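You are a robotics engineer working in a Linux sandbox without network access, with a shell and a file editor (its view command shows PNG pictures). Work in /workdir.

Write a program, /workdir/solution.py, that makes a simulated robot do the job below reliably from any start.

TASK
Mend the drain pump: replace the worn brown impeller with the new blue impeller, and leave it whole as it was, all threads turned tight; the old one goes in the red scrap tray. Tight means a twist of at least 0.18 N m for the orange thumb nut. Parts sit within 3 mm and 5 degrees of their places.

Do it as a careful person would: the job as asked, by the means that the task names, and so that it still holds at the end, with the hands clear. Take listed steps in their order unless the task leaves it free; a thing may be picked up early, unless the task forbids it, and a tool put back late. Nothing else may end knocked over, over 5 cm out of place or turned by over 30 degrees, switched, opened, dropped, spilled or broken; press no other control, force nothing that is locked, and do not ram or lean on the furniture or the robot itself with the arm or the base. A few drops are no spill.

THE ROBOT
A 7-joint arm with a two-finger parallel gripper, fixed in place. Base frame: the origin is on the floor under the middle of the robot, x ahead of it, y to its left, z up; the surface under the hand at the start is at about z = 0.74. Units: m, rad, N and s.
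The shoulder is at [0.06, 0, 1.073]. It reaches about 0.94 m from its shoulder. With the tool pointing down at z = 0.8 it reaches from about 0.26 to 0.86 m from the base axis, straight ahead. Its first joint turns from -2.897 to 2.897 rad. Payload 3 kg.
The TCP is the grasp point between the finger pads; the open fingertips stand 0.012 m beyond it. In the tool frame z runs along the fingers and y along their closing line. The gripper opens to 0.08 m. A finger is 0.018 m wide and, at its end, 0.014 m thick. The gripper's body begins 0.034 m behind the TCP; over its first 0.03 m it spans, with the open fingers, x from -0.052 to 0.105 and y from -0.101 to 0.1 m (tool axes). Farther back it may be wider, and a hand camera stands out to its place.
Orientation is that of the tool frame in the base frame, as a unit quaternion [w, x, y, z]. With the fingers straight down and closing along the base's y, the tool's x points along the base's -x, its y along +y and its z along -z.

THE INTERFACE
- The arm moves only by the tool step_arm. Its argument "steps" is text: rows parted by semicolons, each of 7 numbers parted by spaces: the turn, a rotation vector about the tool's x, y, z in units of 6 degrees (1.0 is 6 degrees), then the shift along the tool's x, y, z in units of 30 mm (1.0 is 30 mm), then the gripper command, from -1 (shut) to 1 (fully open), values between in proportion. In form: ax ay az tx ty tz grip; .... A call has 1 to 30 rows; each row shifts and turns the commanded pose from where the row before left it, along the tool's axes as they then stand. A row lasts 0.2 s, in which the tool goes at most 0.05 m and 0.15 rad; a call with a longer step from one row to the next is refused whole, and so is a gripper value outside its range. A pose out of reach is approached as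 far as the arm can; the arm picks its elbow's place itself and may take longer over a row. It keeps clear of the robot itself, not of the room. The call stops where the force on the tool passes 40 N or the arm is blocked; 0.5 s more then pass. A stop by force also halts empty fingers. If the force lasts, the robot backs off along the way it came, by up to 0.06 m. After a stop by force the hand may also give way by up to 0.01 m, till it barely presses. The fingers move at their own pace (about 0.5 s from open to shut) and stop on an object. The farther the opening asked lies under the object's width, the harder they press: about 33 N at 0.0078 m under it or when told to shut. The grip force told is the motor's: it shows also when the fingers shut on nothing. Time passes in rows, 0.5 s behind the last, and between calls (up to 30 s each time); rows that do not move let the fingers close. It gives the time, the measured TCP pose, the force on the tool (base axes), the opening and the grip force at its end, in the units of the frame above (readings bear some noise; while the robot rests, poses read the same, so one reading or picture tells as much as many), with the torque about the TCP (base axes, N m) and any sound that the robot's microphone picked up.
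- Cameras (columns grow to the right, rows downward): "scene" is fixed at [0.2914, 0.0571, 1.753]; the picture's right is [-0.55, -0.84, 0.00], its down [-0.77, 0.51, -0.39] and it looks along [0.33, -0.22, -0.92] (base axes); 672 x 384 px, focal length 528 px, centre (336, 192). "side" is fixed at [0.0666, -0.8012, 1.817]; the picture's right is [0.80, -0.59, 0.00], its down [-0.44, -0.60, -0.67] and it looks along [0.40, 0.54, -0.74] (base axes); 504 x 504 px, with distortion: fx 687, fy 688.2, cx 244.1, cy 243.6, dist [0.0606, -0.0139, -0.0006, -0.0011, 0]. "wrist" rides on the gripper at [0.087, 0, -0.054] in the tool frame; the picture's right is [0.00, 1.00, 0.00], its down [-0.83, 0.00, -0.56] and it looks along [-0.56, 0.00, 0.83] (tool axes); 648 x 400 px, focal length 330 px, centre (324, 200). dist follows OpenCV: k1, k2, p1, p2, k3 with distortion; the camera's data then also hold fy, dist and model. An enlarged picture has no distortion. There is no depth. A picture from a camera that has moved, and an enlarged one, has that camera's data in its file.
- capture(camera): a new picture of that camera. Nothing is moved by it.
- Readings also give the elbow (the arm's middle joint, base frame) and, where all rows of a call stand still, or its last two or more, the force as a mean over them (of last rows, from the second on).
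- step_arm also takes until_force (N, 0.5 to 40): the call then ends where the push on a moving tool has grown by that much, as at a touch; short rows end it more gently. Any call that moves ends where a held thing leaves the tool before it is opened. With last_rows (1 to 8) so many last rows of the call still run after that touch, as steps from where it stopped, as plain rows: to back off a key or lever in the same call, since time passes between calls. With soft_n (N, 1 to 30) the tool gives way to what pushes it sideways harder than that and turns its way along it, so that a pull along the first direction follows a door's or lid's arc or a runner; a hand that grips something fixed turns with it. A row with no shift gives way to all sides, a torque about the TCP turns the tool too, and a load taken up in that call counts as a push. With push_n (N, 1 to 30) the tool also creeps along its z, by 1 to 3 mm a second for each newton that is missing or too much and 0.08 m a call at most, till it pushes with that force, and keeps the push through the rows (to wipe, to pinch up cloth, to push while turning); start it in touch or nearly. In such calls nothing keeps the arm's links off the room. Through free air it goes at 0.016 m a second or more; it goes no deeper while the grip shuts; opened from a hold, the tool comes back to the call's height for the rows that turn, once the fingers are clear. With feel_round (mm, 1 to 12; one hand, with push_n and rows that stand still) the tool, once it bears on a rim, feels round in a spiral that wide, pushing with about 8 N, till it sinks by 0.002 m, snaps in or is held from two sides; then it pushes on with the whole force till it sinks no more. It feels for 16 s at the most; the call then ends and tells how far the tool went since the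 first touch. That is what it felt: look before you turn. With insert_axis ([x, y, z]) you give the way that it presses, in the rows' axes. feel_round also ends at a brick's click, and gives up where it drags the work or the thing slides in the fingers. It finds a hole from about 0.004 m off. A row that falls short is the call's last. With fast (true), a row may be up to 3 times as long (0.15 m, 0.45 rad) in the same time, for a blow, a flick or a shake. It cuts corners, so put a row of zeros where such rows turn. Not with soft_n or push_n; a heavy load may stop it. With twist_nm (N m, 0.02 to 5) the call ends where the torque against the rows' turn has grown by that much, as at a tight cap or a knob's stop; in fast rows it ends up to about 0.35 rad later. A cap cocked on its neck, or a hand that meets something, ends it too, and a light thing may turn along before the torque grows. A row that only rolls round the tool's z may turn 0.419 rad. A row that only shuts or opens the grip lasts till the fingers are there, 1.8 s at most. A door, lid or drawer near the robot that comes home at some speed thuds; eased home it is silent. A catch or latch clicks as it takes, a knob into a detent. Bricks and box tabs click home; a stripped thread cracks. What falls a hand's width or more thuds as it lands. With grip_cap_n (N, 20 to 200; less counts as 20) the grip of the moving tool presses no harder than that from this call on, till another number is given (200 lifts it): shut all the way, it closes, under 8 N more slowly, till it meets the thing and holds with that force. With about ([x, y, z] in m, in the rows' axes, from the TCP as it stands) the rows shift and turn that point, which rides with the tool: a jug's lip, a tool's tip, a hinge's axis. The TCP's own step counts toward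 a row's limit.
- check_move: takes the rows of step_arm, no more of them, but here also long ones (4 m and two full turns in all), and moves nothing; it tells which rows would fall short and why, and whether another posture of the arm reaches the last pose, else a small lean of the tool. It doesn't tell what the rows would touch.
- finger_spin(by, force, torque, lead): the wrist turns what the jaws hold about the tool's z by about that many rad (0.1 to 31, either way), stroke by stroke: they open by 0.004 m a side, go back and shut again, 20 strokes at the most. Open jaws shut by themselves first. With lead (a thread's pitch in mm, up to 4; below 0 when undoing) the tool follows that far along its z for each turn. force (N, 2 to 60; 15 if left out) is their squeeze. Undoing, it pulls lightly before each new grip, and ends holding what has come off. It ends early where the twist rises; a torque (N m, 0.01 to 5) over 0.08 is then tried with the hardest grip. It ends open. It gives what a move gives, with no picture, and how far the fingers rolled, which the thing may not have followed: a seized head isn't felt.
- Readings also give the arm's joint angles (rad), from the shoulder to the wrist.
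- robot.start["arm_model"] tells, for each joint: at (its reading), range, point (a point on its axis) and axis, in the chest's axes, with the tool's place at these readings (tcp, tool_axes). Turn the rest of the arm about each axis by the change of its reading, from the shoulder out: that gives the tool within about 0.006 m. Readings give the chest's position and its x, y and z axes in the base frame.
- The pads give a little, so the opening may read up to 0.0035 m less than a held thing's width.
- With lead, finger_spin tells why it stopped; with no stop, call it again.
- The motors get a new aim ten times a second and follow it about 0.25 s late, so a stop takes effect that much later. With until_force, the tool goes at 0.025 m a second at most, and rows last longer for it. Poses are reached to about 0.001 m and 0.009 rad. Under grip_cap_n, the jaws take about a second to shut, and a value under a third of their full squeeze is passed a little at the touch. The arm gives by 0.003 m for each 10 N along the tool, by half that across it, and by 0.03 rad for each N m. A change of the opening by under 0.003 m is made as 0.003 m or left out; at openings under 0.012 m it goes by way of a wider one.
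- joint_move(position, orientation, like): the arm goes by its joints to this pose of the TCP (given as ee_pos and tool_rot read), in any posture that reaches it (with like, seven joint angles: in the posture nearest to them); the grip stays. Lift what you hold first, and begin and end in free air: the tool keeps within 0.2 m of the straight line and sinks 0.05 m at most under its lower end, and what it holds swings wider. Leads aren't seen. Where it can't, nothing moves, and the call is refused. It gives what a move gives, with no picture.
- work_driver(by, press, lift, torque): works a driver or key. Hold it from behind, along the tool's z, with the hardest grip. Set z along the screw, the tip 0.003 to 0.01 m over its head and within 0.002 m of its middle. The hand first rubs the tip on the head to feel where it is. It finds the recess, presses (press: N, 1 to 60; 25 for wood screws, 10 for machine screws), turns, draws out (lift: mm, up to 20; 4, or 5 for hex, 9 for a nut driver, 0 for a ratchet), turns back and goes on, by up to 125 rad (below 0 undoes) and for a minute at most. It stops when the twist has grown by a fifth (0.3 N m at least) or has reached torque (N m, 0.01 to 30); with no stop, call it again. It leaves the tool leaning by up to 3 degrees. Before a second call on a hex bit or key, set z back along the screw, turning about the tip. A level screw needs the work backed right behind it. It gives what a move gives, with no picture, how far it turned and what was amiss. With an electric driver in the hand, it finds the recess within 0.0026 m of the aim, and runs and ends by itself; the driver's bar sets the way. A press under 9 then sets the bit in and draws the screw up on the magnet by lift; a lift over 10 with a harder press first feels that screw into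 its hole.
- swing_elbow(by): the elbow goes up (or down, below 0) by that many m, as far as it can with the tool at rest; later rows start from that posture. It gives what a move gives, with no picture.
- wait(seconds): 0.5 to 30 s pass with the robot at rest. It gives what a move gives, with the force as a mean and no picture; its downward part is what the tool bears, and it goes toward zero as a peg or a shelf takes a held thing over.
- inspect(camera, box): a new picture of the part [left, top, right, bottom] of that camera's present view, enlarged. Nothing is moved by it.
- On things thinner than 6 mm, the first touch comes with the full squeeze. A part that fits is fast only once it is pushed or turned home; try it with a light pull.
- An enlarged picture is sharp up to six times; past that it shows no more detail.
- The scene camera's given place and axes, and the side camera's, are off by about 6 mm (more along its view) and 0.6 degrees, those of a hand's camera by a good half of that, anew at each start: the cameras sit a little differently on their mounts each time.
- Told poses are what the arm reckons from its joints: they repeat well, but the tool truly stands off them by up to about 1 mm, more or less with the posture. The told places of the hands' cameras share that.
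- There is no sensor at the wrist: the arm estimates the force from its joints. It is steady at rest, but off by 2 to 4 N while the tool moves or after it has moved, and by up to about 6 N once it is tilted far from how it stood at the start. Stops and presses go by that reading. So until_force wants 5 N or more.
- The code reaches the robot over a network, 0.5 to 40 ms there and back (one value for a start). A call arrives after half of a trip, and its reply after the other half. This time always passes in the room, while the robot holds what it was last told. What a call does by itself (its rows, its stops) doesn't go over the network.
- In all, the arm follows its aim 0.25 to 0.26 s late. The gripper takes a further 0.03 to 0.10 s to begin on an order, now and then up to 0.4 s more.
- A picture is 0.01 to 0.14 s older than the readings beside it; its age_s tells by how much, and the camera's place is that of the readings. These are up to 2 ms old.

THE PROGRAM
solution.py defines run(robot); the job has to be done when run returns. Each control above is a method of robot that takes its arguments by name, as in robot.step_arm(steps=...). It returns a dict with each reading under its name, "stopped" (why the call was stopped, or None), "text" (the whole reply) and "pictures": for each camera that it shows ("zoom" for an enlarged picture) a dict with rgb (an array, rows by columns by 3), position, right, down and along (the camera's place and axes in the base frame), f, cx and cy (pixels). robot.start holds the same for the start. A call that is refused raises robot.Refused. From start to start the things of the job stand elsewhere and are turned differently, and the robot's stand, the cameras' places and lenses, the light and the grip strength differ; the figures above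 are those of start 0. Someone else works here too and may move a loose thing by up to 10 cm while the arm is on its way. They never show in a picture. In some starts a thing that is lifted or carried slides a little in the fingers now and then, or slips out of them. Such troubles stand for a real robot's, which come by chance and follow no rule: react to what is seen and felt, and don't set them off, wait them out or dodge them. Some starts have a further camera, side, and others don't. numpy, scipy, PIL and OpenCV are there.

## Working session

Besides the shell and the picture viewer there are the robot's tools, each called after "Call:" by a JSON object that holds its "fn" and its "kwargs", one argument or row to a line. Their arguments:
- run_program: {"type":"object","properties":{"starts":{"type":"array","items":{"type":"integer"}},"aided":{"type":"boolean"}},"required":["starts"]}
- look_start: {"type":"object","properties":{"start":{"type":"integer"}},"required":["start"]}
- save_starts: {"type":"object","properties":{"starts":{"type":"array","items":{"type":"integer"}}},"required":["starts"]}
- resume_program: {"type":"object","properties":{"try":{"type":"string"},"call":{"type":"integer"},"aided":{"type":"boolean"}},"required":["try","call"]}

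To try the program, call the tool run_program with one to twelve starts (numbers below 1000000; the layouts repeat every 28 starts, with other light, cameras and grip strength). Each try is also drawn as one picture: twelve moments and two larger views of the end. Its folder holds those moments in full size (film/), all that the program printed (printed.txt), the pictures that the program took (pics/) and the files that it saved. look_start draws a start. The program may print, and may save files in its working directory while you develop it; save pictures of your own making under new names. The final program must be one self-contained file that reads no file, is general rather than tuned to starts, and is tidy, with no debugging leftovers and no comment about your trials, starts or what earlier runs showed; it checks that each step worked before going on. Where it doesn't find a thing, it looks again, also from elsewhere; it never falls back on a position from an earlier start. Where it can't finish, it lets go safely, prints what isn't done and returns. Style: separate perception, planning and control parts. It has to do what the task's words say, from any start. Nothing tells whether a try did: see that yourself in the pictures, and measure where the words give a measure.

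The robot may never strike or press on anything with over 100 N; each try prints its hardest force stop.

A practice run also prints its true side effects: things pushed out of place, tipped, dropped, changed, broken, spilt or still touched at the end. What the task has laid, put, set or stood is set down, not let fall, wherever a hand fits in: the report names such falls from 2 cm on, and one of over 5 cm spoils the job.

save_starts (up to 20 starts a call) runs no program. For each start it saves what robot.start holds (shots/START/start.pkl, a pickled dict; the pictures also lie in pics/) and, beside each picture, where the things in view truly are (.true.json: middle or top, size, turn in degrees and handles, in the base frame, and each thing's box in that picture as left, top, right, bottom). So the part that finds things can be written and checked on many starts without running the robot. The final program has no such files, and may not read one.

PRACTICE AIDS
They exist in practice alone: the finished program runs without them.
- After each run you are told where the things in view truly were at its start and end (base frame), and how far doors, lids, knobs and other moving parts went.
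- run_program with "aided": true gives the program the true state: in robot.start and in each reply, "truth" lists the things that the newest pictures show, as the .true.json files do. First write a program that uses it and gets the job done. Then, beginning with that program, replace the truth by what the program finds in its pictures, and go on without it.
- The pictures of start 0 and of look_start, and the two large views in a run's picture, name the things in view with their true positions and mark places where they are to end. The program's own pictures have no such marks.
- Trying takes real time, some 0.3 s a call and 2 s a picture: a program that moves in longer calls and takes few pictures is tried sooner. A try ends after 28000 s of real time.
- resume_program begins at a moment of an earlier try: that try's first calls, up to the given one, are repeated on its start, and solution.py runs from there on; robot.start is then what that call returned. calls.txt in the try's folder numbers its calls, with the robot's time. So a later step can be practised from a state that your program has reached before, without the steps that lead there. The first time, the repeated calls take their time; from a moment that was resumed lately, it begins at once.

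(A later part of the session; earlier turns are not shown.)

```bash
cd /workdir && cat src/e_control.py
```

```text
# =============================================================================
# Control
# =============================================================================

FULL_OPENING = 0.08
STROKE = 2.1        # how far the wrist rolls with one grip on a nut
ROLL_STEP = 0.41


class Setback(Exception):
    """A step did not work."""


class OutOfReach(Setback):
    """The hand did not get to a pose, though nothing was in its way."""


class Arm:
    """Moves of the hand. A move that cannot be made, or loses the load, raises a Setback."""

    def __init__(self, robot):
        self.robot, self.reading = robot, robot.start
        self.asked, self.loaded = FULL_OPENING, False
        self.middle_roll = float(np.mean(robot.start["arm_model"]["range"][6]))

    # ---- readings ------------------------------------------------------------

    def call(self, control, **arguments):
        try:
            reply = control(**arguments)
        except self.robot.Refused as refusal:
            raise Setback(f"the robot refused a call: {refusal}") from refusal
        self.reading = {**self.reading, **reply}
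        return reply

    @property
    def pose(self):
        w, x, y, z = self.reading["tool_rot"]
        return pose(self.reading["ee_pos"], Rotation.from_quat([x, y, z, w]).as_matrix())

    @property
    def height(self):
        return self.reading["ee_pos"][2]

    @property
    def gap(self):
        return self.reading["finger_gap"]

    @property
    def holding(self):
        return self.gap > 0.004 and self.reading["grip_force"] > 1

    def confirm_hold(self):
        """Whether the fingers hold something. On a soft part their force may fail for a moment."""
        if not self.holding:
            self.call(self.robot.wait, seconds=0.5)
        return self.holding

    # ---- rows ----------------------------------------------------------------

    def row(self, rotvec=(0, 0, 0), shift=(0, 0, 0)):
        return np.r_[np.divide(rotvec, np.radians(6)), np.divide(shift, 0.03), 2 * self.asked / FULL_OPENING - 1]

    def jaw_row(self, opening):
        self.asked = min(opening, FULL_OPENING)
        return self.row()

    def roll_rows(self, angle, advance=0.0, step=ROLL_STEP):
        """A roll, clockwise from above, and an advance along the fingers."""
        count = max(1, int(np.ceil(abs(angle) / step)))
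        return [self.row(angle / count * UP, advance / count * UP)] * count

    def path_rows(self, start, target, step):
        """A straight way between two poses, rolling the way round that keeps the last joint in its range."""
        yaw, lean, shift = yaw_of(start), lean_of(start), origin(target) - origin(start)
        roll = self.reading["joint angles"][6] - self.middle_roll
        roll += wrap(heading(origin(target)) - heading(origin(start)))
        swing = roll + wrap(yaw_of(target) - yaw - roll)
        tip = lean_of(target) - lean
        count = max(1, int(np.ceil(max(np.linalg.norm(shift) / step, np.hypot(swing, np.linalg.norm(tip)) / 0.14))))
        way = [hand_pose(origin(start) + share * shift, yaw + share * swing, lean + share * tip)
               for share in np.linspace(0, 1, count + 1)]
        steps = [inverse(before) @ after for before, after in zip(way, way[1:])]
        return [self.row(rotvec_of(step[:3, :3]), origin(step)) for step in steps]

    def step(self, rows, **options):
        """Run the rows of one call; returns why it was stopped, if it was."""
        steps = "; ".join(" ".join(f"{value:.4f}" for value in row) for row in rows)
        reason = self.call(self.robot.step_arm, steps=steps, **options)["stopped"]
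        if self.loaded and not self.confirm_hold():
            raise Setback("the load slipped out of the fingers")
        return reason

    def send(self, rows, **options):
        """Run rows; returns whether the force or twist that the options name ended them."""
        for first in range(0, len(rows), 30):
            reason = self.step(rows[first:first + 30], **options)
            if reason:
                met = "as much as was asked" in reason or "torque grew" in reason
                if not met and "left the tool" not in reason:
                    raise Setback("the hand was blocked")
                return met
        return False

    # ---- moves ---------------------------------------------------------------

    def move(self, target, step=0.04, **options):
        """Go straight to a pose; returns whether a touch ended the move."""
        for _ in range(5):
            if self.send(self.path_rows(self.pose, target, step), **options):
                return True
            if gap_between(self.pose, target) < 0.005:
                return False
        raise OutOfReach("the hand does not get to its place")

    def settle(self, target):
        """Get exactly to a pose. The joints stick on tiny steps, so each correction comes with a short lift."""
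        if gap_between(self.pose, target) > 0.003:
            self.move(target, step=0.015)
        for _ in range(4):
            error = origin(target) - origin(self.pose)
            if np.hypot(*error[:2]) < 0.3 * MM and gap_between(self.pose, target) < 0.7 * MM:
                return
            above = shifted(target, 2 * MM * UP)
            self.send(self.path_rows(self.pose, above, 0.01) + [self.row()] + self.path_rows(above, target, 0.01))

    def rise(self, height=CRUISE):
        if self.height < height - 0.003:
            self.move(within_reach(raised_to(self.pose, height)), step=0.03)

    def lift_elbow(self):
        """Rolls of the wrist make the elbow drift sideways; bring it back over the arm's line."""
        aside = np.cross(ray(heading(origin(self.pose))), np.subtract(self.reading["elbow"], SHOULDER))[2]
        if abs(aside) > 0.08:
            self.call(self.robot.swing_elbow, by=0.3)

    def travel(self, target):
        """Go up, across and down to a pose at or above the cruising height."""
        self.rise(target[2, 3])
        self.lift_elbow()
        if self.height > target[2, 3] + 0.01:
            self.move(within_reach(raised_to(target, self.height)))
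        self.move(target)
        self.move(target)

    def hover(self, hand):
        """Go to the cruising height over a pose, and higher if the hand leans before or after."""
        lean = max(lean_angle(hand), lean_angle(self.pose))
        self.travel(within_reach(raised_to(hand, CRUISE + np.clip(0.15 * (lean - 0.05), 0, 0.06))))

    def lower(self, hand, force, slack=0.0):
        """Go gently down to a pose, or past it by the slack; returns how far above it the hand stopped.

        The force reading is rough, so an early touch counts only if it comes twice at the same height.
        """
        goal = shifted(hand, -slack * UP)
        for _ in range(6):
            if not self.move(goal, step=0.004 if force > 6 else 0.0015, until_force=force):
                break
            first = self.height
            if first < hand[2, 3] + 1.5 * MM:
                break
            self.move(shifted(self.pose, 0.003 * UP))
            if not self.move(goal, step=0.0015, until_force=force) or self.height > first - MM:
                break
        return self.height - hand[2, 3]

    def feel_for_hole(self):
        """Press lightly on a rim and feel round until the load sinks."""
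        self.step([self.row()] * 2, push_n=8, feel_round=3)

    # ---- fingers -------------------------------------------------------------

    def open(self, opening):
        """Let go. Fingers that meet a wall as they open are eased off it, or they would lift it."""
        self.loaded = False
        self.send([self.jaw_row(opening)])
        if 0.012 < self.gap < self.asked - 0.003:
            self.send([self.jaw_row(self.gap - 0.0032)])

    def grasp(self, part):
        self.send([self.jaw_row(part.squeeze)], grip_cap_n=200)
        if not self.confirm_hold() or not part.width - part.give - 0.004 < self.gap < part.width + 0.004:
            self.open(max(part.opening, self.gap + 0.006))
            raise Setback(f"the fingers did not close on the {part.name}")
        self.loaded = True

    def roll_back(self, yaw):
        """Rows that let go of a nut and roll the open fingers round it to a yaw."""
        return [self.jaw_row(NUT.opening)] + self.roll_rows(wrap(yaw_of(self.pose) - yaw))

    def regrip(self, yaw, squeeze, cap=200):
        """Take a new grip on a nut at another yaw."""
        self.send(self.roll_back(yaw) + [self.row(), self.jaw_row(squeeze)], grip_cap_n=cap)
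        if abs(self.gap - NUT.width) > 0.004:
            raise Setback("the fingers did not close on the nut")

    def twist_after(self, angle):
        """Roll a little, and read the torque against the roll once the hand is at rest."""
        self.send(self.roll_rows(angle))
        return self.reading["moment"][2]


class Eyes:
    """The hand camera. Its place is reckoned from the hand's, so that both are in exactly the same frame."""

    def __init__(self, robot, arm):
        self.robot, self.arm = robot, arm
        self.whole = View(robot.start["pictures"]["wrist"])
        self.mount = inverse(arm.pose) @ self.whole.told
        self.correction, self.wood = np.eye(4), USUAL_WOOD

    def box_round(self, point, radius):
        self.whole.frame = self.arm.pose @ self.mount @ self.correction
        pixel, half = self.whole.project(point), radius * self.whole.scale(point)
        low, high = np.maximum(pixel - half, 0), np.minimum(pixel + half, self.whole.size)
        return [int(value) for value in (*low, *high)] if np.all(high - low > 30) else None

    def look(self, point=None, radius=None):
        """A new picture: the whole view, or an enlarged one round a point."""
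        box = None if point is None else self.box_round(point, radius)
        if box:
            picture = self.arm.call(self.robot.inspect, camera="wrist", box=box)["pictures"]["zoom"]
        else:
            picture = self.arm.call(self.robot.capture, camera="wrist")["pictures"]["wrist"]
        hand = self.arm.pose
        view = View({**picture, "position": origin(hand @ self.mount)}, self.correction, self.wood)
        view.add_hand(hand, self.arm.gap)
        return view
```

```bash
cd /workdir && cat src/d_planning.py
```

```text
# =============================================================================
# Planning
# =============================================================================

SHOULDER = np.array([0.06, 0.0, 1.073])
CRUISE = TABLE + PUMP_TOP + 0.05    # at this height of the TCP, the hand and its load pass over the pump
LOOKOUT = TABLE + 0.34              # and at this height over all else on the table
MIDDLE_YAW = np.pi / 4              # hand's yaw against the arm's heading with the last joint at its middle
YAW_ROOM = 2.4
MOST_LEAN = 1.0                     # near the table the hand can lean this far back,
CAMERA_LEAN = 0.5                   # and this far towards its camera


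def heading(point):
    return bearing(point - SHOULDER)


def wrist_turn(hand):
    """How far the last joint is from its middle at this pose."""
    return wrap(yaw_of(hand) - heading(origin(hand)) - MIDDLE_YAW)


def wrist_of(hand):
    along, out = hand[:3, 2], ray(heading(origin(hand)))
    return origin(hand) - 0.207 * along - 0.088 * unit(out - (out @ along) * along)


def overreach(hand):
    """By how much the wrist would be farther from the shoulder than the arm is long."""
    return np.linalg.norm(wrist_of(hand) - SHOULDER) - 0.705


def within_reach(hand):
    for _ in range(3):
        hand = shifted(hand, -max(0, overreach(hand)) * ray(heading(origin(hand))))
    return hand


def raised_to(hand, height):
    return pose(at_height(origin(hand), height), hand[:3, :3])


def facing(point, turn_by=0.0, height=LOOKOUT):
    """A pose from which the hand camera has the point in the clear upper part of its picture."""
    yaw = heading(point) + turn_by
    back = 0.42 * (height + 0.054 - point[2]) - 0.087
    return within_reach(hand_pose(at_height(point - back * ray(yaw), height), yaw))


def views_round(point):
    """Poses from which the point is seen from four sides."""
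    return [facing(point, turn_by) for turn_by in (-1.4, 0, 1.5, 3.0)]


def lookouts(point):
    """Poses from which to search round a point: from several sides, then farther afield."""
    radius = np.clip(flat_distance(point, SHOULDER), 0.42, 0.7)
    for aside, turns in ((0, (0, -1.4, 1.5, 3.0)), (0.45, (0, 1.5)), (-0.45, (0, -1.4)), (-0.9, (0,)), (0.9, (0,))):
        middle = at_height(SHOULDER + radius * ray(heading(point) + aside), TABLE)
        for turn_by in turns:
            yield facing(middle, turn_by)


def calibration_poses(pump):
    """Views of the pump from all sides, heights and both halves of the picture."""
    middle = origin(pump)
    for turn_by, aside, rise in ((-1.3, 0, 0), (0, 0.07, 0.01), (0, -0.07, 0.01), (1.1, 0, 0.07), (2.5, 0, 0)):
        yaw = heading(middle) + turn_by
        yield within_reach(hand_pose(at_height(middle + aside * ray(yaw + np.pi / 2), CRUISE + rise), yaw))


def yaw_between_studs(pump):
    """The handiest yaw at which the camera looks, and the fingers go down, between two studs."""
    return min(bearing(pump[:3, 0]) + STUD_ANGLES, key=lambda yaw: abs(wrap(yaw - heading(origin(pump)) - 0.3)))


def yaw_facing_in(pump, stud):
    """The yaw at which the camera sees a stud with the pump behind it, or the nearest that the wrist allows."""
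    natural = heading(stud) + MIDDLE_YAW
    return natural + np.clip(wrap(bearing(origin(pump) - stud) - natural), -YAW_ROOM + 0.2, YAW_ROOM - 0.2)


def yaw_for_turning(pump, stud):
    """The yaw at the middle of a stroke on a nut, at which both fingers are farthest from the cover's pipe."""
    natural = heading(stud) + MIDDLE_YAW
    return natural + wrap(bearing(origin(pump) - stud) - natural, np.pi)


def sits_well(item):
    """Whether a held item is straight and deep enough in the fingers to be fitted."""
    point, axis = apply(item.grip, item.part.grip * UP), item.grip[:3, 2]
    return np.hypot(*axis[:2]) < 0.05 and abs(point[0]) < 0.003 and -0.003 < point[2] < 0.005


def hand_over_seat(seat, item, yaw, height):
    """The pose at which a held item is over its seat, with its foot at a height above the table.

    The cover is turned as it was, or by a third of a turn from that if the wrist does not allow it.
    """
    hand = hand_pose(origin(seat), yaw)
    if item.part is COVER:
        yaw += bearing(seat[:3, 0]) - bearing((hand @ item.grip)[:3, 0])
        hands = [hand_pose(origin(seat), yaw + third) for third in np.radians([0, 120, 240])]
        hand = next(hand for hand in hands if abs(wrist_turn(hand)) < YAW_ROOM)
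    return shifted(hand, at_height(origin(seat), TABLE + height) - origin(hand @ item.grip))


def pitched(angle):
    """A turn about the closing line of a hand that has no yaw."""
    return pose(rotation=turn(angle * Y))


def grips_of(item):
    """Ways to take a loose part across its axis, as (cost, pose).

    Along the axis is best, and next best a grip from which the part can be set down upright.
    """
    part, ways = item.part, []
    for yaw in np.radians(np.arange(0, 360, 10)):
        waist = item.frame @ pose(part.waist * UP) @ spin(yaw)
        for pitch in np.radians(np.arange(-180, 180, 6)):
            frame = waist @ pitched(pitch)
            if tilt_of(frame) > MOST_LEAN:
                continue
            askew = max(pitch - MOST_LEAN, -pitch - CAMERA_LEAN, 0)
            cost = 100 * (pitch != 0) + 100 * abs(pitch) + 500 * askew + 40 * tilt_of(frame)
            if part is COVER and item.grip is not None:
                cost += 30 * abs(wrap(yaw - yaw_of(inverse(item.grip))))
            ways += [(cost + 10 * shallow / MM, frame @ hand_pose((part.grip - part.waist + shallow) * UP, 0))
                     for shallow in (0, 3.5 * MM, 7 * MM)]
    return ways


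def settings_of(item, place):
    """Ways to put a held part on a level place, as (cost, pose).

    Upright is best. A part that is being turned over may be let go just above the place.
    """
    ways, shape = [], surface_of(item.part.solids, 3 * MM)
    for pitch in spread(-MOST_LEAN, MOST_LEAN, 0.05):
        hand = pitched(pitch) @ hand_pose((0, 0, 0), 0)
        frame = hand @ item.grip
        hand = shifted(hand, -at_height(apply(frame, item.part.middle), apply(frame, shape)[:, 2].min()))
        cost = 400 * max(tilt_of(frame) - 0.05, 0) + 20 * abs(pitch)
        ways += [(cost + 15 * gap / MM, pose(place + gap * UP) @ spin(yaw) @ hand)
                 for gap in (0, 4 * MM, 8 * MM) for yaw in np.radians(np.arange(0, 360, 10))]
    return ways


def places_in_tray(tray):
    """The tray's middle, and before it places nearer the robot if the tray is far off."""
    room = TRAY_INSIDE / 2 - 0.04
    places = apply(tray, lattice(spread(-room[0], room[0], 0.004), spread(-room[1], room[1], 0.004), [0.0]))
    beyond = np.maximum(np.linalg.norm((places - SHOULDER)[:, :2], axis=1) - 0.76, 0)
    nearest = places[np.argmin(3 * beyond + np.linalg.norm(places - origin(tray), axis=1))]
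    return list(np.linspace(nearest, origin(tray), 3))


class Bench:
    """A map of the table round the pump, for choosing places and keeping the hand clear."""

    CELL, HALF = 2.5 * MM, 0.7

    def __init__(self, middle):
        axis = np.arange(-self.HALF, self.HALF, self.CELL)
        self.shape = (len(axis), len(axis))
        self.points = lattice(middle[0] + axis, middle[1] + axis, [TABLE])
        self.bare = np.zeros(len(self.points), bool)
        self.chosen, self.shunned = [], []

    def add(self, view):
        pixels = view.project(self.points)
        self.bare |= view.inside(pixels) & view.sample(bare_table(view), pixels)

    def strike_out(self, place, radius):
        self.bare &= np.linalg.norm((self.points - place)[:, :2], axis=1) > radius

    def _cells(self, points):
        index = np.rint((points[:, :2] - self.points[0, :2]) / self.CELL).astype(int)
        return np.ravel_multi_index(index.T, self.shape, mode="clip")

    def _heights(self, solids, margin):
        heights = np.full(len(self.points), TABLE)
        if solids:
            points = surface_of(solids, 1.7 * MM)
            np.maximum.at(heights, self._cells(points), points[:, 2])
        return ndimage.maximum_filter(heights.reshape(self.shape), 2 * round(margin / self.CELL) + 1).ravel()

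    def clearest(self, ways, opening, obstacles, between=()):
        """The cheapest way that keeps the hand clear of things known and unknown; None if all would hit.

        The solids that go between the fingers need no margin.
        """
        close = np.maximum(self._heights(obstacles, 2.5 * MM), self._heights(between, 0))
        wide = self._heights(obstacles, 20 * MM)
        shape = np.r_[surface_of(PALM, 6 * MM), surface_of(finger_solids(opening), 4 * MM), surface_of(NECK, 0.012)]
        wrist = 0.07 * np.array([rotation @ UP for rotation in attitudes(0.25)])
        best, best_cost = None, np.inf
        for cost, hand in sorted(ways, key=lambda way: way[0]):
            if cost > best_cost:
                break
            if overreach(hand) > 0 or abs(wrist_turn(hand)) > YAW_ROOM:
                continue
            points = np.r_[apply(hand, shape), wrist_of(hand) + wrist]
            cells, height = self._cells(points), points[:, 2]
            if np.any(height < close[cells] + 2 * MM):
                continue
            far = np.linalg.norm((points - origin(hand))[:, :2], axis=1) > 0.08
            cost += 0.15 * np.sum(far & ~self.bare[cells] & (close[cells] == TABLE))
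            cost += min(0.5 * np.sum(height < wide[cells] + 2 * MM), 60) + 8 * abs(wrist_turn(hand) + 0.4)
            cost += 150 * sum(gap_between(hand, bad) < 0.012 for bad in self.shunned)
            if cost < best_cost:
                best, best_cost = hand, cost
        self.chosen = [] if best is None else [best]
        return best

    def shun_last_choice(self):
        self.shunned, self.chosen = self.shunned + self.chosen, []

    def parking(self, part, pump, others):
        """A bare place near the pump with room for the hand, or None."""
        def distance(point):
            return np.linalg.norm((self.points - point)[:, :2], axis=1)

        room = ndimage.distance_transform_edt(self.bare.reshape(self.shape)).ravel() * self.CELL - part.radius
        from_pump, from_arm = distance(origin(pump)), distance(SHOULDER)
        usable = (room > 0.03) & (from_pump > 0.18) & (from_arm > 0.3) & (from_arm < 0.72)
        for other in others:
            usable &= distance(origin(other.frame)) > part.radius + other.part.radius + 0.045
        cost = from_pump + 2 * np.maximum(0.07 - room, 0) + 0.3 * np.abs(from_arm - 0.48)
        return self.points[usable][np.argmin(cost[usable])] if usable.any() else None
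```

```bash
cd /workdir && cat src/f_job.py
```

```text
# =============================================================================
# The job
# =============================================================================

TIGHT = 0.27                # twist to be read; the task asks for 0.18, and the reading is rough
TIGHTENING_GRIP = 35        # at this force the pads slip on a nut before its thread can come to harm
RUNNING_SQUEEZE = 0.021     # opening asked for on a nut that turns freely
HOME = 1.6 * MM             # a part that is seen no higher than this above its seat is down
LEAD = THREAD_PITCH * STROKE / (2 * np.pi)


class Repair:
    """The steps of the job. Each checks its result, and can be begun again after a Setback."""

    def __init__(self, robot):
        self.robot, self.work, self.bench = robot, Work(), None
        self.arm = Arm(robot)
        self.eyes = Eyes(robot, self.arm)

    # ---- looking -------------------------------------------------------------

    def look_from(self, hand, *box):
        """A picture from a pose, or from as near to it as the arm gets."""
        with suppress(OutOfReach):
            self.arm.travel(hand)
        return self.eyes.look(*box)

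    def search(self, what, near, spot):
        """Look from one lookout after another until spot(view) gives something."""
        for hand in lookouts(near):
            found = spot(self.look_from(hand))
            if found is not None:
                return found
        raise Setback(f"the {what} was not found")

    def find_pump(self, near):
        work = self.work
        nuts = [nut for nut in work.nuts if nut.fitted]
        work.pump = self.search("pump", near, lambda view: spot_pump(view, work.pump_model(), nuts)).frame

    def check_pump(self, view):
        if not see_pump(self.work, view):
            self.find_pump(origin(self.work.pump))
            raise Setback("the pump was not where it had been")

    def look_at(self, item):
        return self.eyes.look(item.middle, item.part.radius + 0.03)

    def spot_upright(self, view, item):
        """An upright item anywhere in a picture: patches of its colour are enlarged and tried one by one."""
        for point in candidates(self.work, view, item, origin(self.work.pump)):
            if see_standing(self.work, self.eyes.look(point, item.part.radius + 0.03), item, point):
                return

    def examine(self, item, near):
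        """Look at a place from four sides; returns whether the item lies there, in whatever pose."""
        centre = at_height(near, TABLE + 0.04)
        views = [self.look_from(hand, centre, SEARCH_SPAN + 0.02) for hand in views_round(centre)]
        return see_anywhere(self.work, views, item, centre)

    def search_afield(self, item, near):
        """Examine each new patch of an item's colour that the lookouts show."""
        examined = [near]

        def spot(view):
            for point in candidates(self.work, view, item, near)[:2]:
                if len(examined) < 6 and all(flat_distance(point, place) > 0.08 for place in examined):
                    examined.append(point)
                    if self.examine(item, point):
                        return item.frame
            return None

        self.search(item.name, near, spot)

    def look_at_seat(self, item, yaw):
        """Whether an item is on its seat, seen from above it."""
        self.arm.hover(hand_pose(origin(self.work.seat(item)), yaw))
        view = self.eyes.look(origin(self.work.pump) + 0.09 * UP, 0.09)
        self.check_pump(view)
        return see_seated(self.work, view, item)

    def check_seated(self, item, yaw):
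        if not self.look_at_seat(item, yaw):
            self.work.lose(item, origin(self.work.seat(item)))
            raise Setback(f"the {item.name} is not on its seat")

    def locate(self, item):
        """Find an item if it is missing: where it was lost, back on its seat, or farther afield."""
        work = self.work
        if item.fitted or item.frame is not None:
            return
        near, seat = item.near, origin(work.seat(item))
        found = self.examine(item, near)
        at_seat = np.linalg.norm(origin(item.frame) - seat) < 0.01 if found else flat_distance(near, seat) < 0.04
        if not (at_seat and self.look_at_seat(item, yaw_between_studs(work.pump)) or found):
            self.search_afield(item, near)

    def find_tray(self):
        work, tray = self.work, None
        near = origin(work.pump if work.tray is None else work.tray)
        if work.tray is not None:
            tray = scrap_tray(self.look_from(facing(near, height=CRUISE + 0.06)))
        work.tray = self.search("scrap tray", near, scrap_tray) if tray is None else tray

    def calibrate_camera(self):
        work = self.work
        self.eyes.wood = wood_colour(self.eyes.look(), origin(work.pump))
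        views = [self.look_from(hand, origin(work.pump) + 0.1 * UP, 0.08) for hand in calibration_poses(work.pump)]
        correction, pump = calibrate(views, work.pump_model(), work.pump)
        if not all(judge([view], work.pump_model(), pump, []).edges > 0.7 for view in views):
            raise Setback("the views of the pump do not agree")
        self.eyes.correction, work.pump = correction, pump

    def map_table(self):
        work = self.work
        self.bench = Bench(origin(work.pump))
        middle = origin(work.pump) - 0.08 * ray(heading(origin(work.pump)))
        for turn_by in (2.9, 1.5, 0, -1.5):
            view = self.look_from(within_reach(hand_pose(at_height(middle, LOOKOUT), heading(middle) + turn_by)))
            self.bench.add(view)
            if work.tray is None:
                work.tray = scrap_tray(view)
            if work.spare.frame is None:
                self.spot_upright(view, work.spare)

    def survey(self):
        scene = View(self.arm.call(self.robot.capture, camera="scene")["pictures"]["scene"])
        hint = spot_pump(scene, self.work.pump_model(), self.work.nuts)
        self.find_pump(origin(hint.frame) if hint else scene.ground(scene.centre, TABLE))
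        self.calibrate_camera()
        self.map_table()
        if self.work.spare.frame is None:
            self.search_afield(self.work.spare, origin(self.work.pump))

    # ---- taking hold ---------------------------------------------------------

    def straddle(self, hand, opening, start=TABLE):
        """Bring the open fingers down to a pose; gently for the last part, and from a height on."""
        self.arm.open(opening)
        above = raised_to(hand, max(start, hand[2, 3] + 0.028))
        self.arm.move(above, step=0.03)
        self.arm.move(above)
        if self.arm.lower(hand, 8) > 2 * MM:
            raise Setback("the fingers met something on their way down")

    def reach_fitted(self, item, yaw):
        """Put the open fingers round an item on the pump."""
        work, part = self.work, item.part
        self.check_seated(item, yaw)
        self.straddle(hand_pose(origin(item.frame) + part.grip * UP, yaw), part.opening)
        if not see_between_fingers(work, self.eyes.look(), item):
            raise Setback(f"the {item.name} is not between the fingers")
        self.arm.settle(hand_pose(origin(item.frame) + part.grip * UP, yaw))

    def plan_grip(self, item):
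        """The hand's pose on a loose item, and the opening to get there with."""
        ways = grips_of(item)
        for opening in item.part.width + np.array([0.016, 0.008]):
            hand = self.bench.clearest(ways, opening, self.work.surroundings(item), item.solids())
            if hand is not None:
                return hand, opening
        self.work.lose(item, item.middle)
        raise Setback(f"there is no way to take the {item.name}")

    def reach_loose(self, item):
        """Put the open fingers round an item that is not on its seat."""
        work, arm = self.work, self.arm
        arm.hover(hand_pose(item.middle, yaw_of(self.plan_grip(item)[0])))
        at_pump = flat_distance(item.middle, origin(work.pump)) < 0.16
        if at_pump:
            see_pump(work, self.eyes.look())
        above = self.look_at(item)
        if not see_loose(work, above, item, 0.015):
            work.lose(item, item.middle)
            raise Setback(f"the {item.name} is not where it was")
        hand, opening = self.plan_grip(item)
        hold = inverse(item.frame) @ hand
        if gap_between(raised_to(hand, arm.height), arm.pose) > 0.003:
            arm.hover(hand)
        self.straddle(hand, opening, TABLE + PUMP_TOP if at_pump else TABLE)
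        if not see_on_approach(work, above, self.eyes.look(), item) or gap_between(item.frame @ hold, hand) > 0.008:
            work.lose(item, item.middle)
            raise Setback(f"the {item.name} is not between the fingers")
        arm.settle(item.frame @ hold)

    def lift(self, item):
        """Close the fingers on an item and lift it gently."""
        work, arm = self.work, self.arm
        arm.grasp(item.part)
        start, fitted = arm.pose, item.fitted
        work.held, item.fitted, item.grip = item, False, inverse(start) @ item.frame
        if arm.move(shifted(start, 0.008 * UP), step=0.002, until_force=7):
            arm.move(start)
            arm.open(item.part.opening)
            work.held, item.fitted = None, fitted
            raise Setback(f"the {item.name} does not come off")
        arm.move(shifted(start, 0.028 * UP), step=0.025)

    def hold(self, item):
        """Have an item in the fingers, above the pump's height."""
        if self.work.held is not item:
            self.locate(item)
            if not item.fitted:
                self.reach_loose(item)
            elif item.part is NUT:
                self.unscrew(item)
            else:
                self.reach_fitted(item, yaw_between_studs(self.work.pump))
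            self.lift(item)
        self.arm.rise()

    def hold_straight(self, item):
        """Have an item in the fingers as it is needed for fitting; if it lay otherwise, it is stood up first."""
        for _ in range(6):
            self.hold(item)
            if see_load(self.work, self.eyes.look()) and sits_well(item):
                return
            self.park(item)
        raise Setback(f"the {item.name} cannot be stood upright")

    # ---- putting down --------------------------------------------------------

    def release(self):
        item, self.work.held = self.work.held, None
        self.arm.open(item.part.opening)
        self.arm.move(shifted(self.arm.pose, 0.03 * UP), step=0.015)

    def plan_setting(self, places):
        """The first of the places that the held item can be put on, and the hand's pose there."""
        item = self.work.held
        for place in places:
            hand = self.bench.clearest(settings_of(item, place), item.part.opening, self.work.surroundings(item))
            if hand is not None:
                return place, hand
            self.bench.strike_out(place, 0.01)
        raise Setback(f"there is no room to set the {item.name} down")

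    def set_down(self, places, ground):
        """Put the held item, as upright as can be, on a place that shows the colour of the ground."""
        work, arm, item = self.work, self.arm, self.work.held
        see_load(work, self.eyes.look())
        place, hand = self.plan_setting(places)
        goal = origin(hand @ item.grip)
        arm.hover(hand)
        view = self.eyes.look()
        seen = see_load(work, view)
        blockers = work.load_solids(view.hand) + work.surroundings(item)
        if ground_share(view, place, item.part.radius + 0.006, ground, blockers) < 0.8:
            self.bench.strike_out(place, item.part.radius)
            raise Setback(f"the place for the {item.name} is taken")
        hand = shifted(hand, goal - origin(hand @ item.grip))
        arm.move(shifted(hand, (0.018 if seen else 0.05) * UP), step=0.03)
        if arm.lower(hand, 5, slack=0.003) > 0.012 and seen:
            self.bench.strike_out(place, item.part.radius)
            raise Setback(f"the {item.name} met something on its way down")
        lying = arm.pose @ item.grip
        item.frame = pose(at_height(origin(lying), place[2])) @ spin(bearing(lying[:3, 0]))
        self.release()
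        arm.rise(arm.height + 0.05)
        if tilt_of(lying) > 0.5 or not see_loose(work, self.look_at(item), item, 0.012):
            work.lose(item, place)
            self.locate(item)

    def park(self, item):
        self.hold(item)
        place = self.bench.parking(item.part, self.work.pump, self.work.loose())
        if place is None:
            raise Setback(f"there is no free place for the {item.name}")
        self.set_down([place], "wood")

    def scrap(self, item):
        self.hold(item)
        self.find_tray()
        self.set_down(places_in_tray(self.work.tray), "red")
        if not self.work.in_tray(item):
            raise Setback(f"the {item.name} is not in the scrap tray")

    def check_scrap(self, item):
        if self.work.held is None and item.frame is not None:
            self.find_tray()
            if not see_loose(self.work, self.look_at(item), item, 0.015):
                self.work.lose(item, origin(self.work.tray))
        self.locate(item)
        if self.work.held or not self.work.in_tray(item):
            self.scrap(item)

    # ---- fitting -------------------------------------------------------------

    def aim(self, item, yaw, height):
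        """Look at the load and the pump; returns the pose that has the load at a height over its seat."""
        view = self.eyes.look()
        if not see_load(self.work, view) or not sits_well(item):
            raise Setback(f"the {item.name} has slid in the fingers")
        self.check_pump(view)
        return hand_over_seat(self.work.seat(item), item, yaw, height)

    def insert(self, item):
        """Put an item on its seat; a nut as far as it goes without turning."""
        work, arm, part = self.work, self.arm, item.part
        self.hold_straight(item)
        yaw = yaw_facing_in(work.pump, origin(work.seat(item))) if part is NUT else yaw_between_studs(work.pump)
        arm.hover(hand_over_seat(work.seat(item), item, yaw, part.entry))
        arm.move(self.aim(item, yaw, part.entry + 0.012), step=0.015)
        arm.settle(self.aim(item, yaw, part.entry + 0.0025))
        rest = THREAD_LENGTH if part is NUT else 0.0
        down = hand_over_seat(work.seat(item), item, yaw, part.seat + rest)
        margin = min((part.entry - part.seat - rest) / 2 + 0.2 * MM, 3 * MM)
        if arm.lower(down, 5, slack=0.002) > margin:
            arm.feel_for_hole()
        if arm.height > down[2, 3] + margin:
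            arm.move(shifted(arm.pose, 0.025 * UP), step=0.005)
            self.park(item)
            raise Setback(f"the {item.name} did not go down on its seat")
        item.fitted, item.height = True, rest
        self.release()

    def fit(self, item):
        self.locate(item)
        if not item.fitted or item.height > HOME:
            self.insert(item)
        self.check_seated(item, yaw_between_studs(self.work.pump))
        if item.height > HOME:
            raise Setback(f"the {item.name} stands too high")

    # ---- nuts ----------------------------------------------------------------

    def reach_nut(self, nut):
        """Put the open fingers round a nut on its stud; returns the yaw at the middle of a stroke."""
        yaw = yaw_for_turning(self.work.pump, origin(self.work.seat(nut)))
        self.reach_fitted(nut, yaw)
        return yaw

    def stroke(self, yaw, way, lead=LEAD, squeeze=RUNNING_SQUEEZE, **options):
        """Take a new grip and turn a nut so many strokes down, or up if below 0."""
        self.arm.regrip(yaw + way * STROKE / 2, squeeze, TIGHTENING_GRIP if way > 0 else 200)
        self.arm.send(self.arm.roll_rows(way * STROKE, way * lead), **options)

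    def follow_nut(self, nut, yaw):
        """See between the fingers how high a nut has got, and bring the hand level with it."""
        work, arm = self.work, self.arm
        arm.send(arm.roll_back(yaw))
        work.pump = shifted(work.pump, at_height(origin(arm.pose) - origin(work.seat(nut)), 0))
        if not see_seated(work, self.eyes.look(), nut):
            raise Setback("the nut is not between the fingers")
        arm.settle(hand_pose(origin(nut.frame) + NUT.grip * UP, yaw))

    def unscrew(self, nut):
        yaw = self.reach_nut(nut)
        for _ in range(4):
            if nut.height > THREAD_LENGTH - 0.8 * MM:
                break
            for count in range(int(np.ceil((THREAD_LENGTH - nut.height) / LEAD))):
                self.stroke(yaw, -1, squeeze=NUT.squeeze if count < 2 else RUNNING_SQUEEZE)
            self.follow_nut(nut, yaw)
        else:
            raise Setback("the nut does not come up its thread")
        for _ in range(5):
            self.stroke(yaw, -1, lead=0.0)
        self.follow_nut(nut, yaw)

    def screw_on(self, nut):
        """Put a nut on its stud and run it down to the cover, without clamping that yet."""
        self.locate(nut)
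        if not nut.fitted or nut.height > THREAD_LENGTH + HOME:
            self.insert(nut)
        yaw = self.reach_nut(nut)
        for _ in range(5):
            if nut.height < HOME:
                return self.arm.rise()
            way_to_go = THREAD_LENGTH if nut.height > THREAD_LENGTH - HOME else nut.height - 0.5 * MM
            for _ in range(round(way_to_go / LEAD)):
                self.stroke(yaw, 1)
            self.follow_nut(nut, yaw)
        raise Setback("the nut does not run down its thread")

    def holds_twist(self, yaw):
        """Measure the twist on a nut in small steps, against the readings of the same roll in the air."""
        arm = self.arm
        arm.send(arm.roll_back(yaw + STROKE / 2))
        idle = np.mean([arm.twist_after(STROKE / 12) for _ in range(8)])
        arm.regrip(yaw + STROKE / 2, NUT.squeeze, TIGHTENING_GRIP)
        twists = []
        while len(twists) < 24:
            twists.append(arm.twist_after(STROKE / 32) - idle)
            if len(twists) >= 3 and np.mean(twists[-3:]) > TIGHT:
                return True
        return False

    def nip_up(self, nut):
        """Turn a nut on a little; returns whether it is tight after that."""
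        self.locate(nut)
        if not nut.fitted or nut.height > HOME:
            self.screw_on(nut)
        yaw = self.reach_nut(nut)
        self.stroke(yaw, 0.5, lead=0.0, squeeze=NUT.squeeze, twist_nm=0.32)
        tight = self.holds_twist(yaw)
        self.arm.send(self.arm.roll_back(yaw))
        self.check_seated(nut, yaw)
        return tight and nut.height < HOME

    def tighten(self):
        """Go round the nuts until all are tight twice over, for tightening one may ease the others."""
        tight_in_a_row = 0
        for nut in self.work.nuts * 10:
            tight_in_a_row = tight_in_a_row + 1 if self.nip_up(nut) else 0
            if tight_in_a_row == 2 * len(self.work.nuts):
                return
        raise Setback("the nuts do not get tight")

    # ---- the whole -----------------------------------------------------------

    def steps(self):
        work = self.work
        yield "find the pump", self.survey, ()
        for number, nut in enumerate(work.nuts, 1):
            yield f"take off nut {number}", self.park, (nut,)
        yield "take off the cover", self.park, (work.cover,)
        yield "take out the seal ring", self.park, (work.ring,)
        yield "put the worn impeller in the scrap tray", self.scrap, (work.worn,)
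        yield "fit the new impeller", self.fit, (work.spare,)
        yield "fit the seal ring", self.fit, (work.ring,)
        yield "fit the cover", self.fit, (work.cover,)
        for number, nut in enumerate(work.nuts, 1):
            yield f"screw on nut {number}", self.screw_on, (nut,)
        yield "tighten the nuts", self.tighten, ()
        yield "see that the worn impeller still lies in the scrap tray", self.check_scrap, (work.worn,)

    def back_off(self):
        """Note a load that is gone, let go of all but a load, and lift the hand."""
        work, arm = self.work, self.arm
        if self.bench:
            self.bench.shun_last_choice()
        if work.held and not arm.holding:
            work.lose(work.held, origin(arm.pose))
        if not work.held:
            arm.open(max(arm.asked, arm.gap + 0.008 * arm.holding, 0.015))
        arm.rise()

    def persist(self, step, arguments=(), tries=10):
        """Do a step, beginning it again after a setback; returns the last setback if it never worked."""
        trouble = None
        for _ in range(tries):
            try:
                if trouble:
                    self.back_off()
                step(*arguments)
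                return None
            except Setback as setback:
                trouble = setback
        return trouble

    def withdraw(self):
        """Set down what is still held and lift the hand clear."""
        self.persist(self.back_off, tries=2)
        if self.work.held:
            self.persist(self.park, (self.work.held,), tries=3)
        self.persist(self.back_off, tries=2)
        self.persist(self.arm.rise, (CRUISE + 0.05,), tries=2)


def run(robot):
    repair = Repair(robot)
    steps = list(repair.steps())
    for index, (_, step, arguments) in enumerate(steps):
        trouble = repair.persist(step, arguments)
        if trouble:
            repair.withdraw()
            print(f"Stopped: {trouble}. Not done: " + "; ".join(name for name, _, _ in steps[index:]) + ".")
            return
    repair.withdraw()
    print("The impeller is replaced, the nuts are tight and the worn impeller is in the scrap tray.")
```

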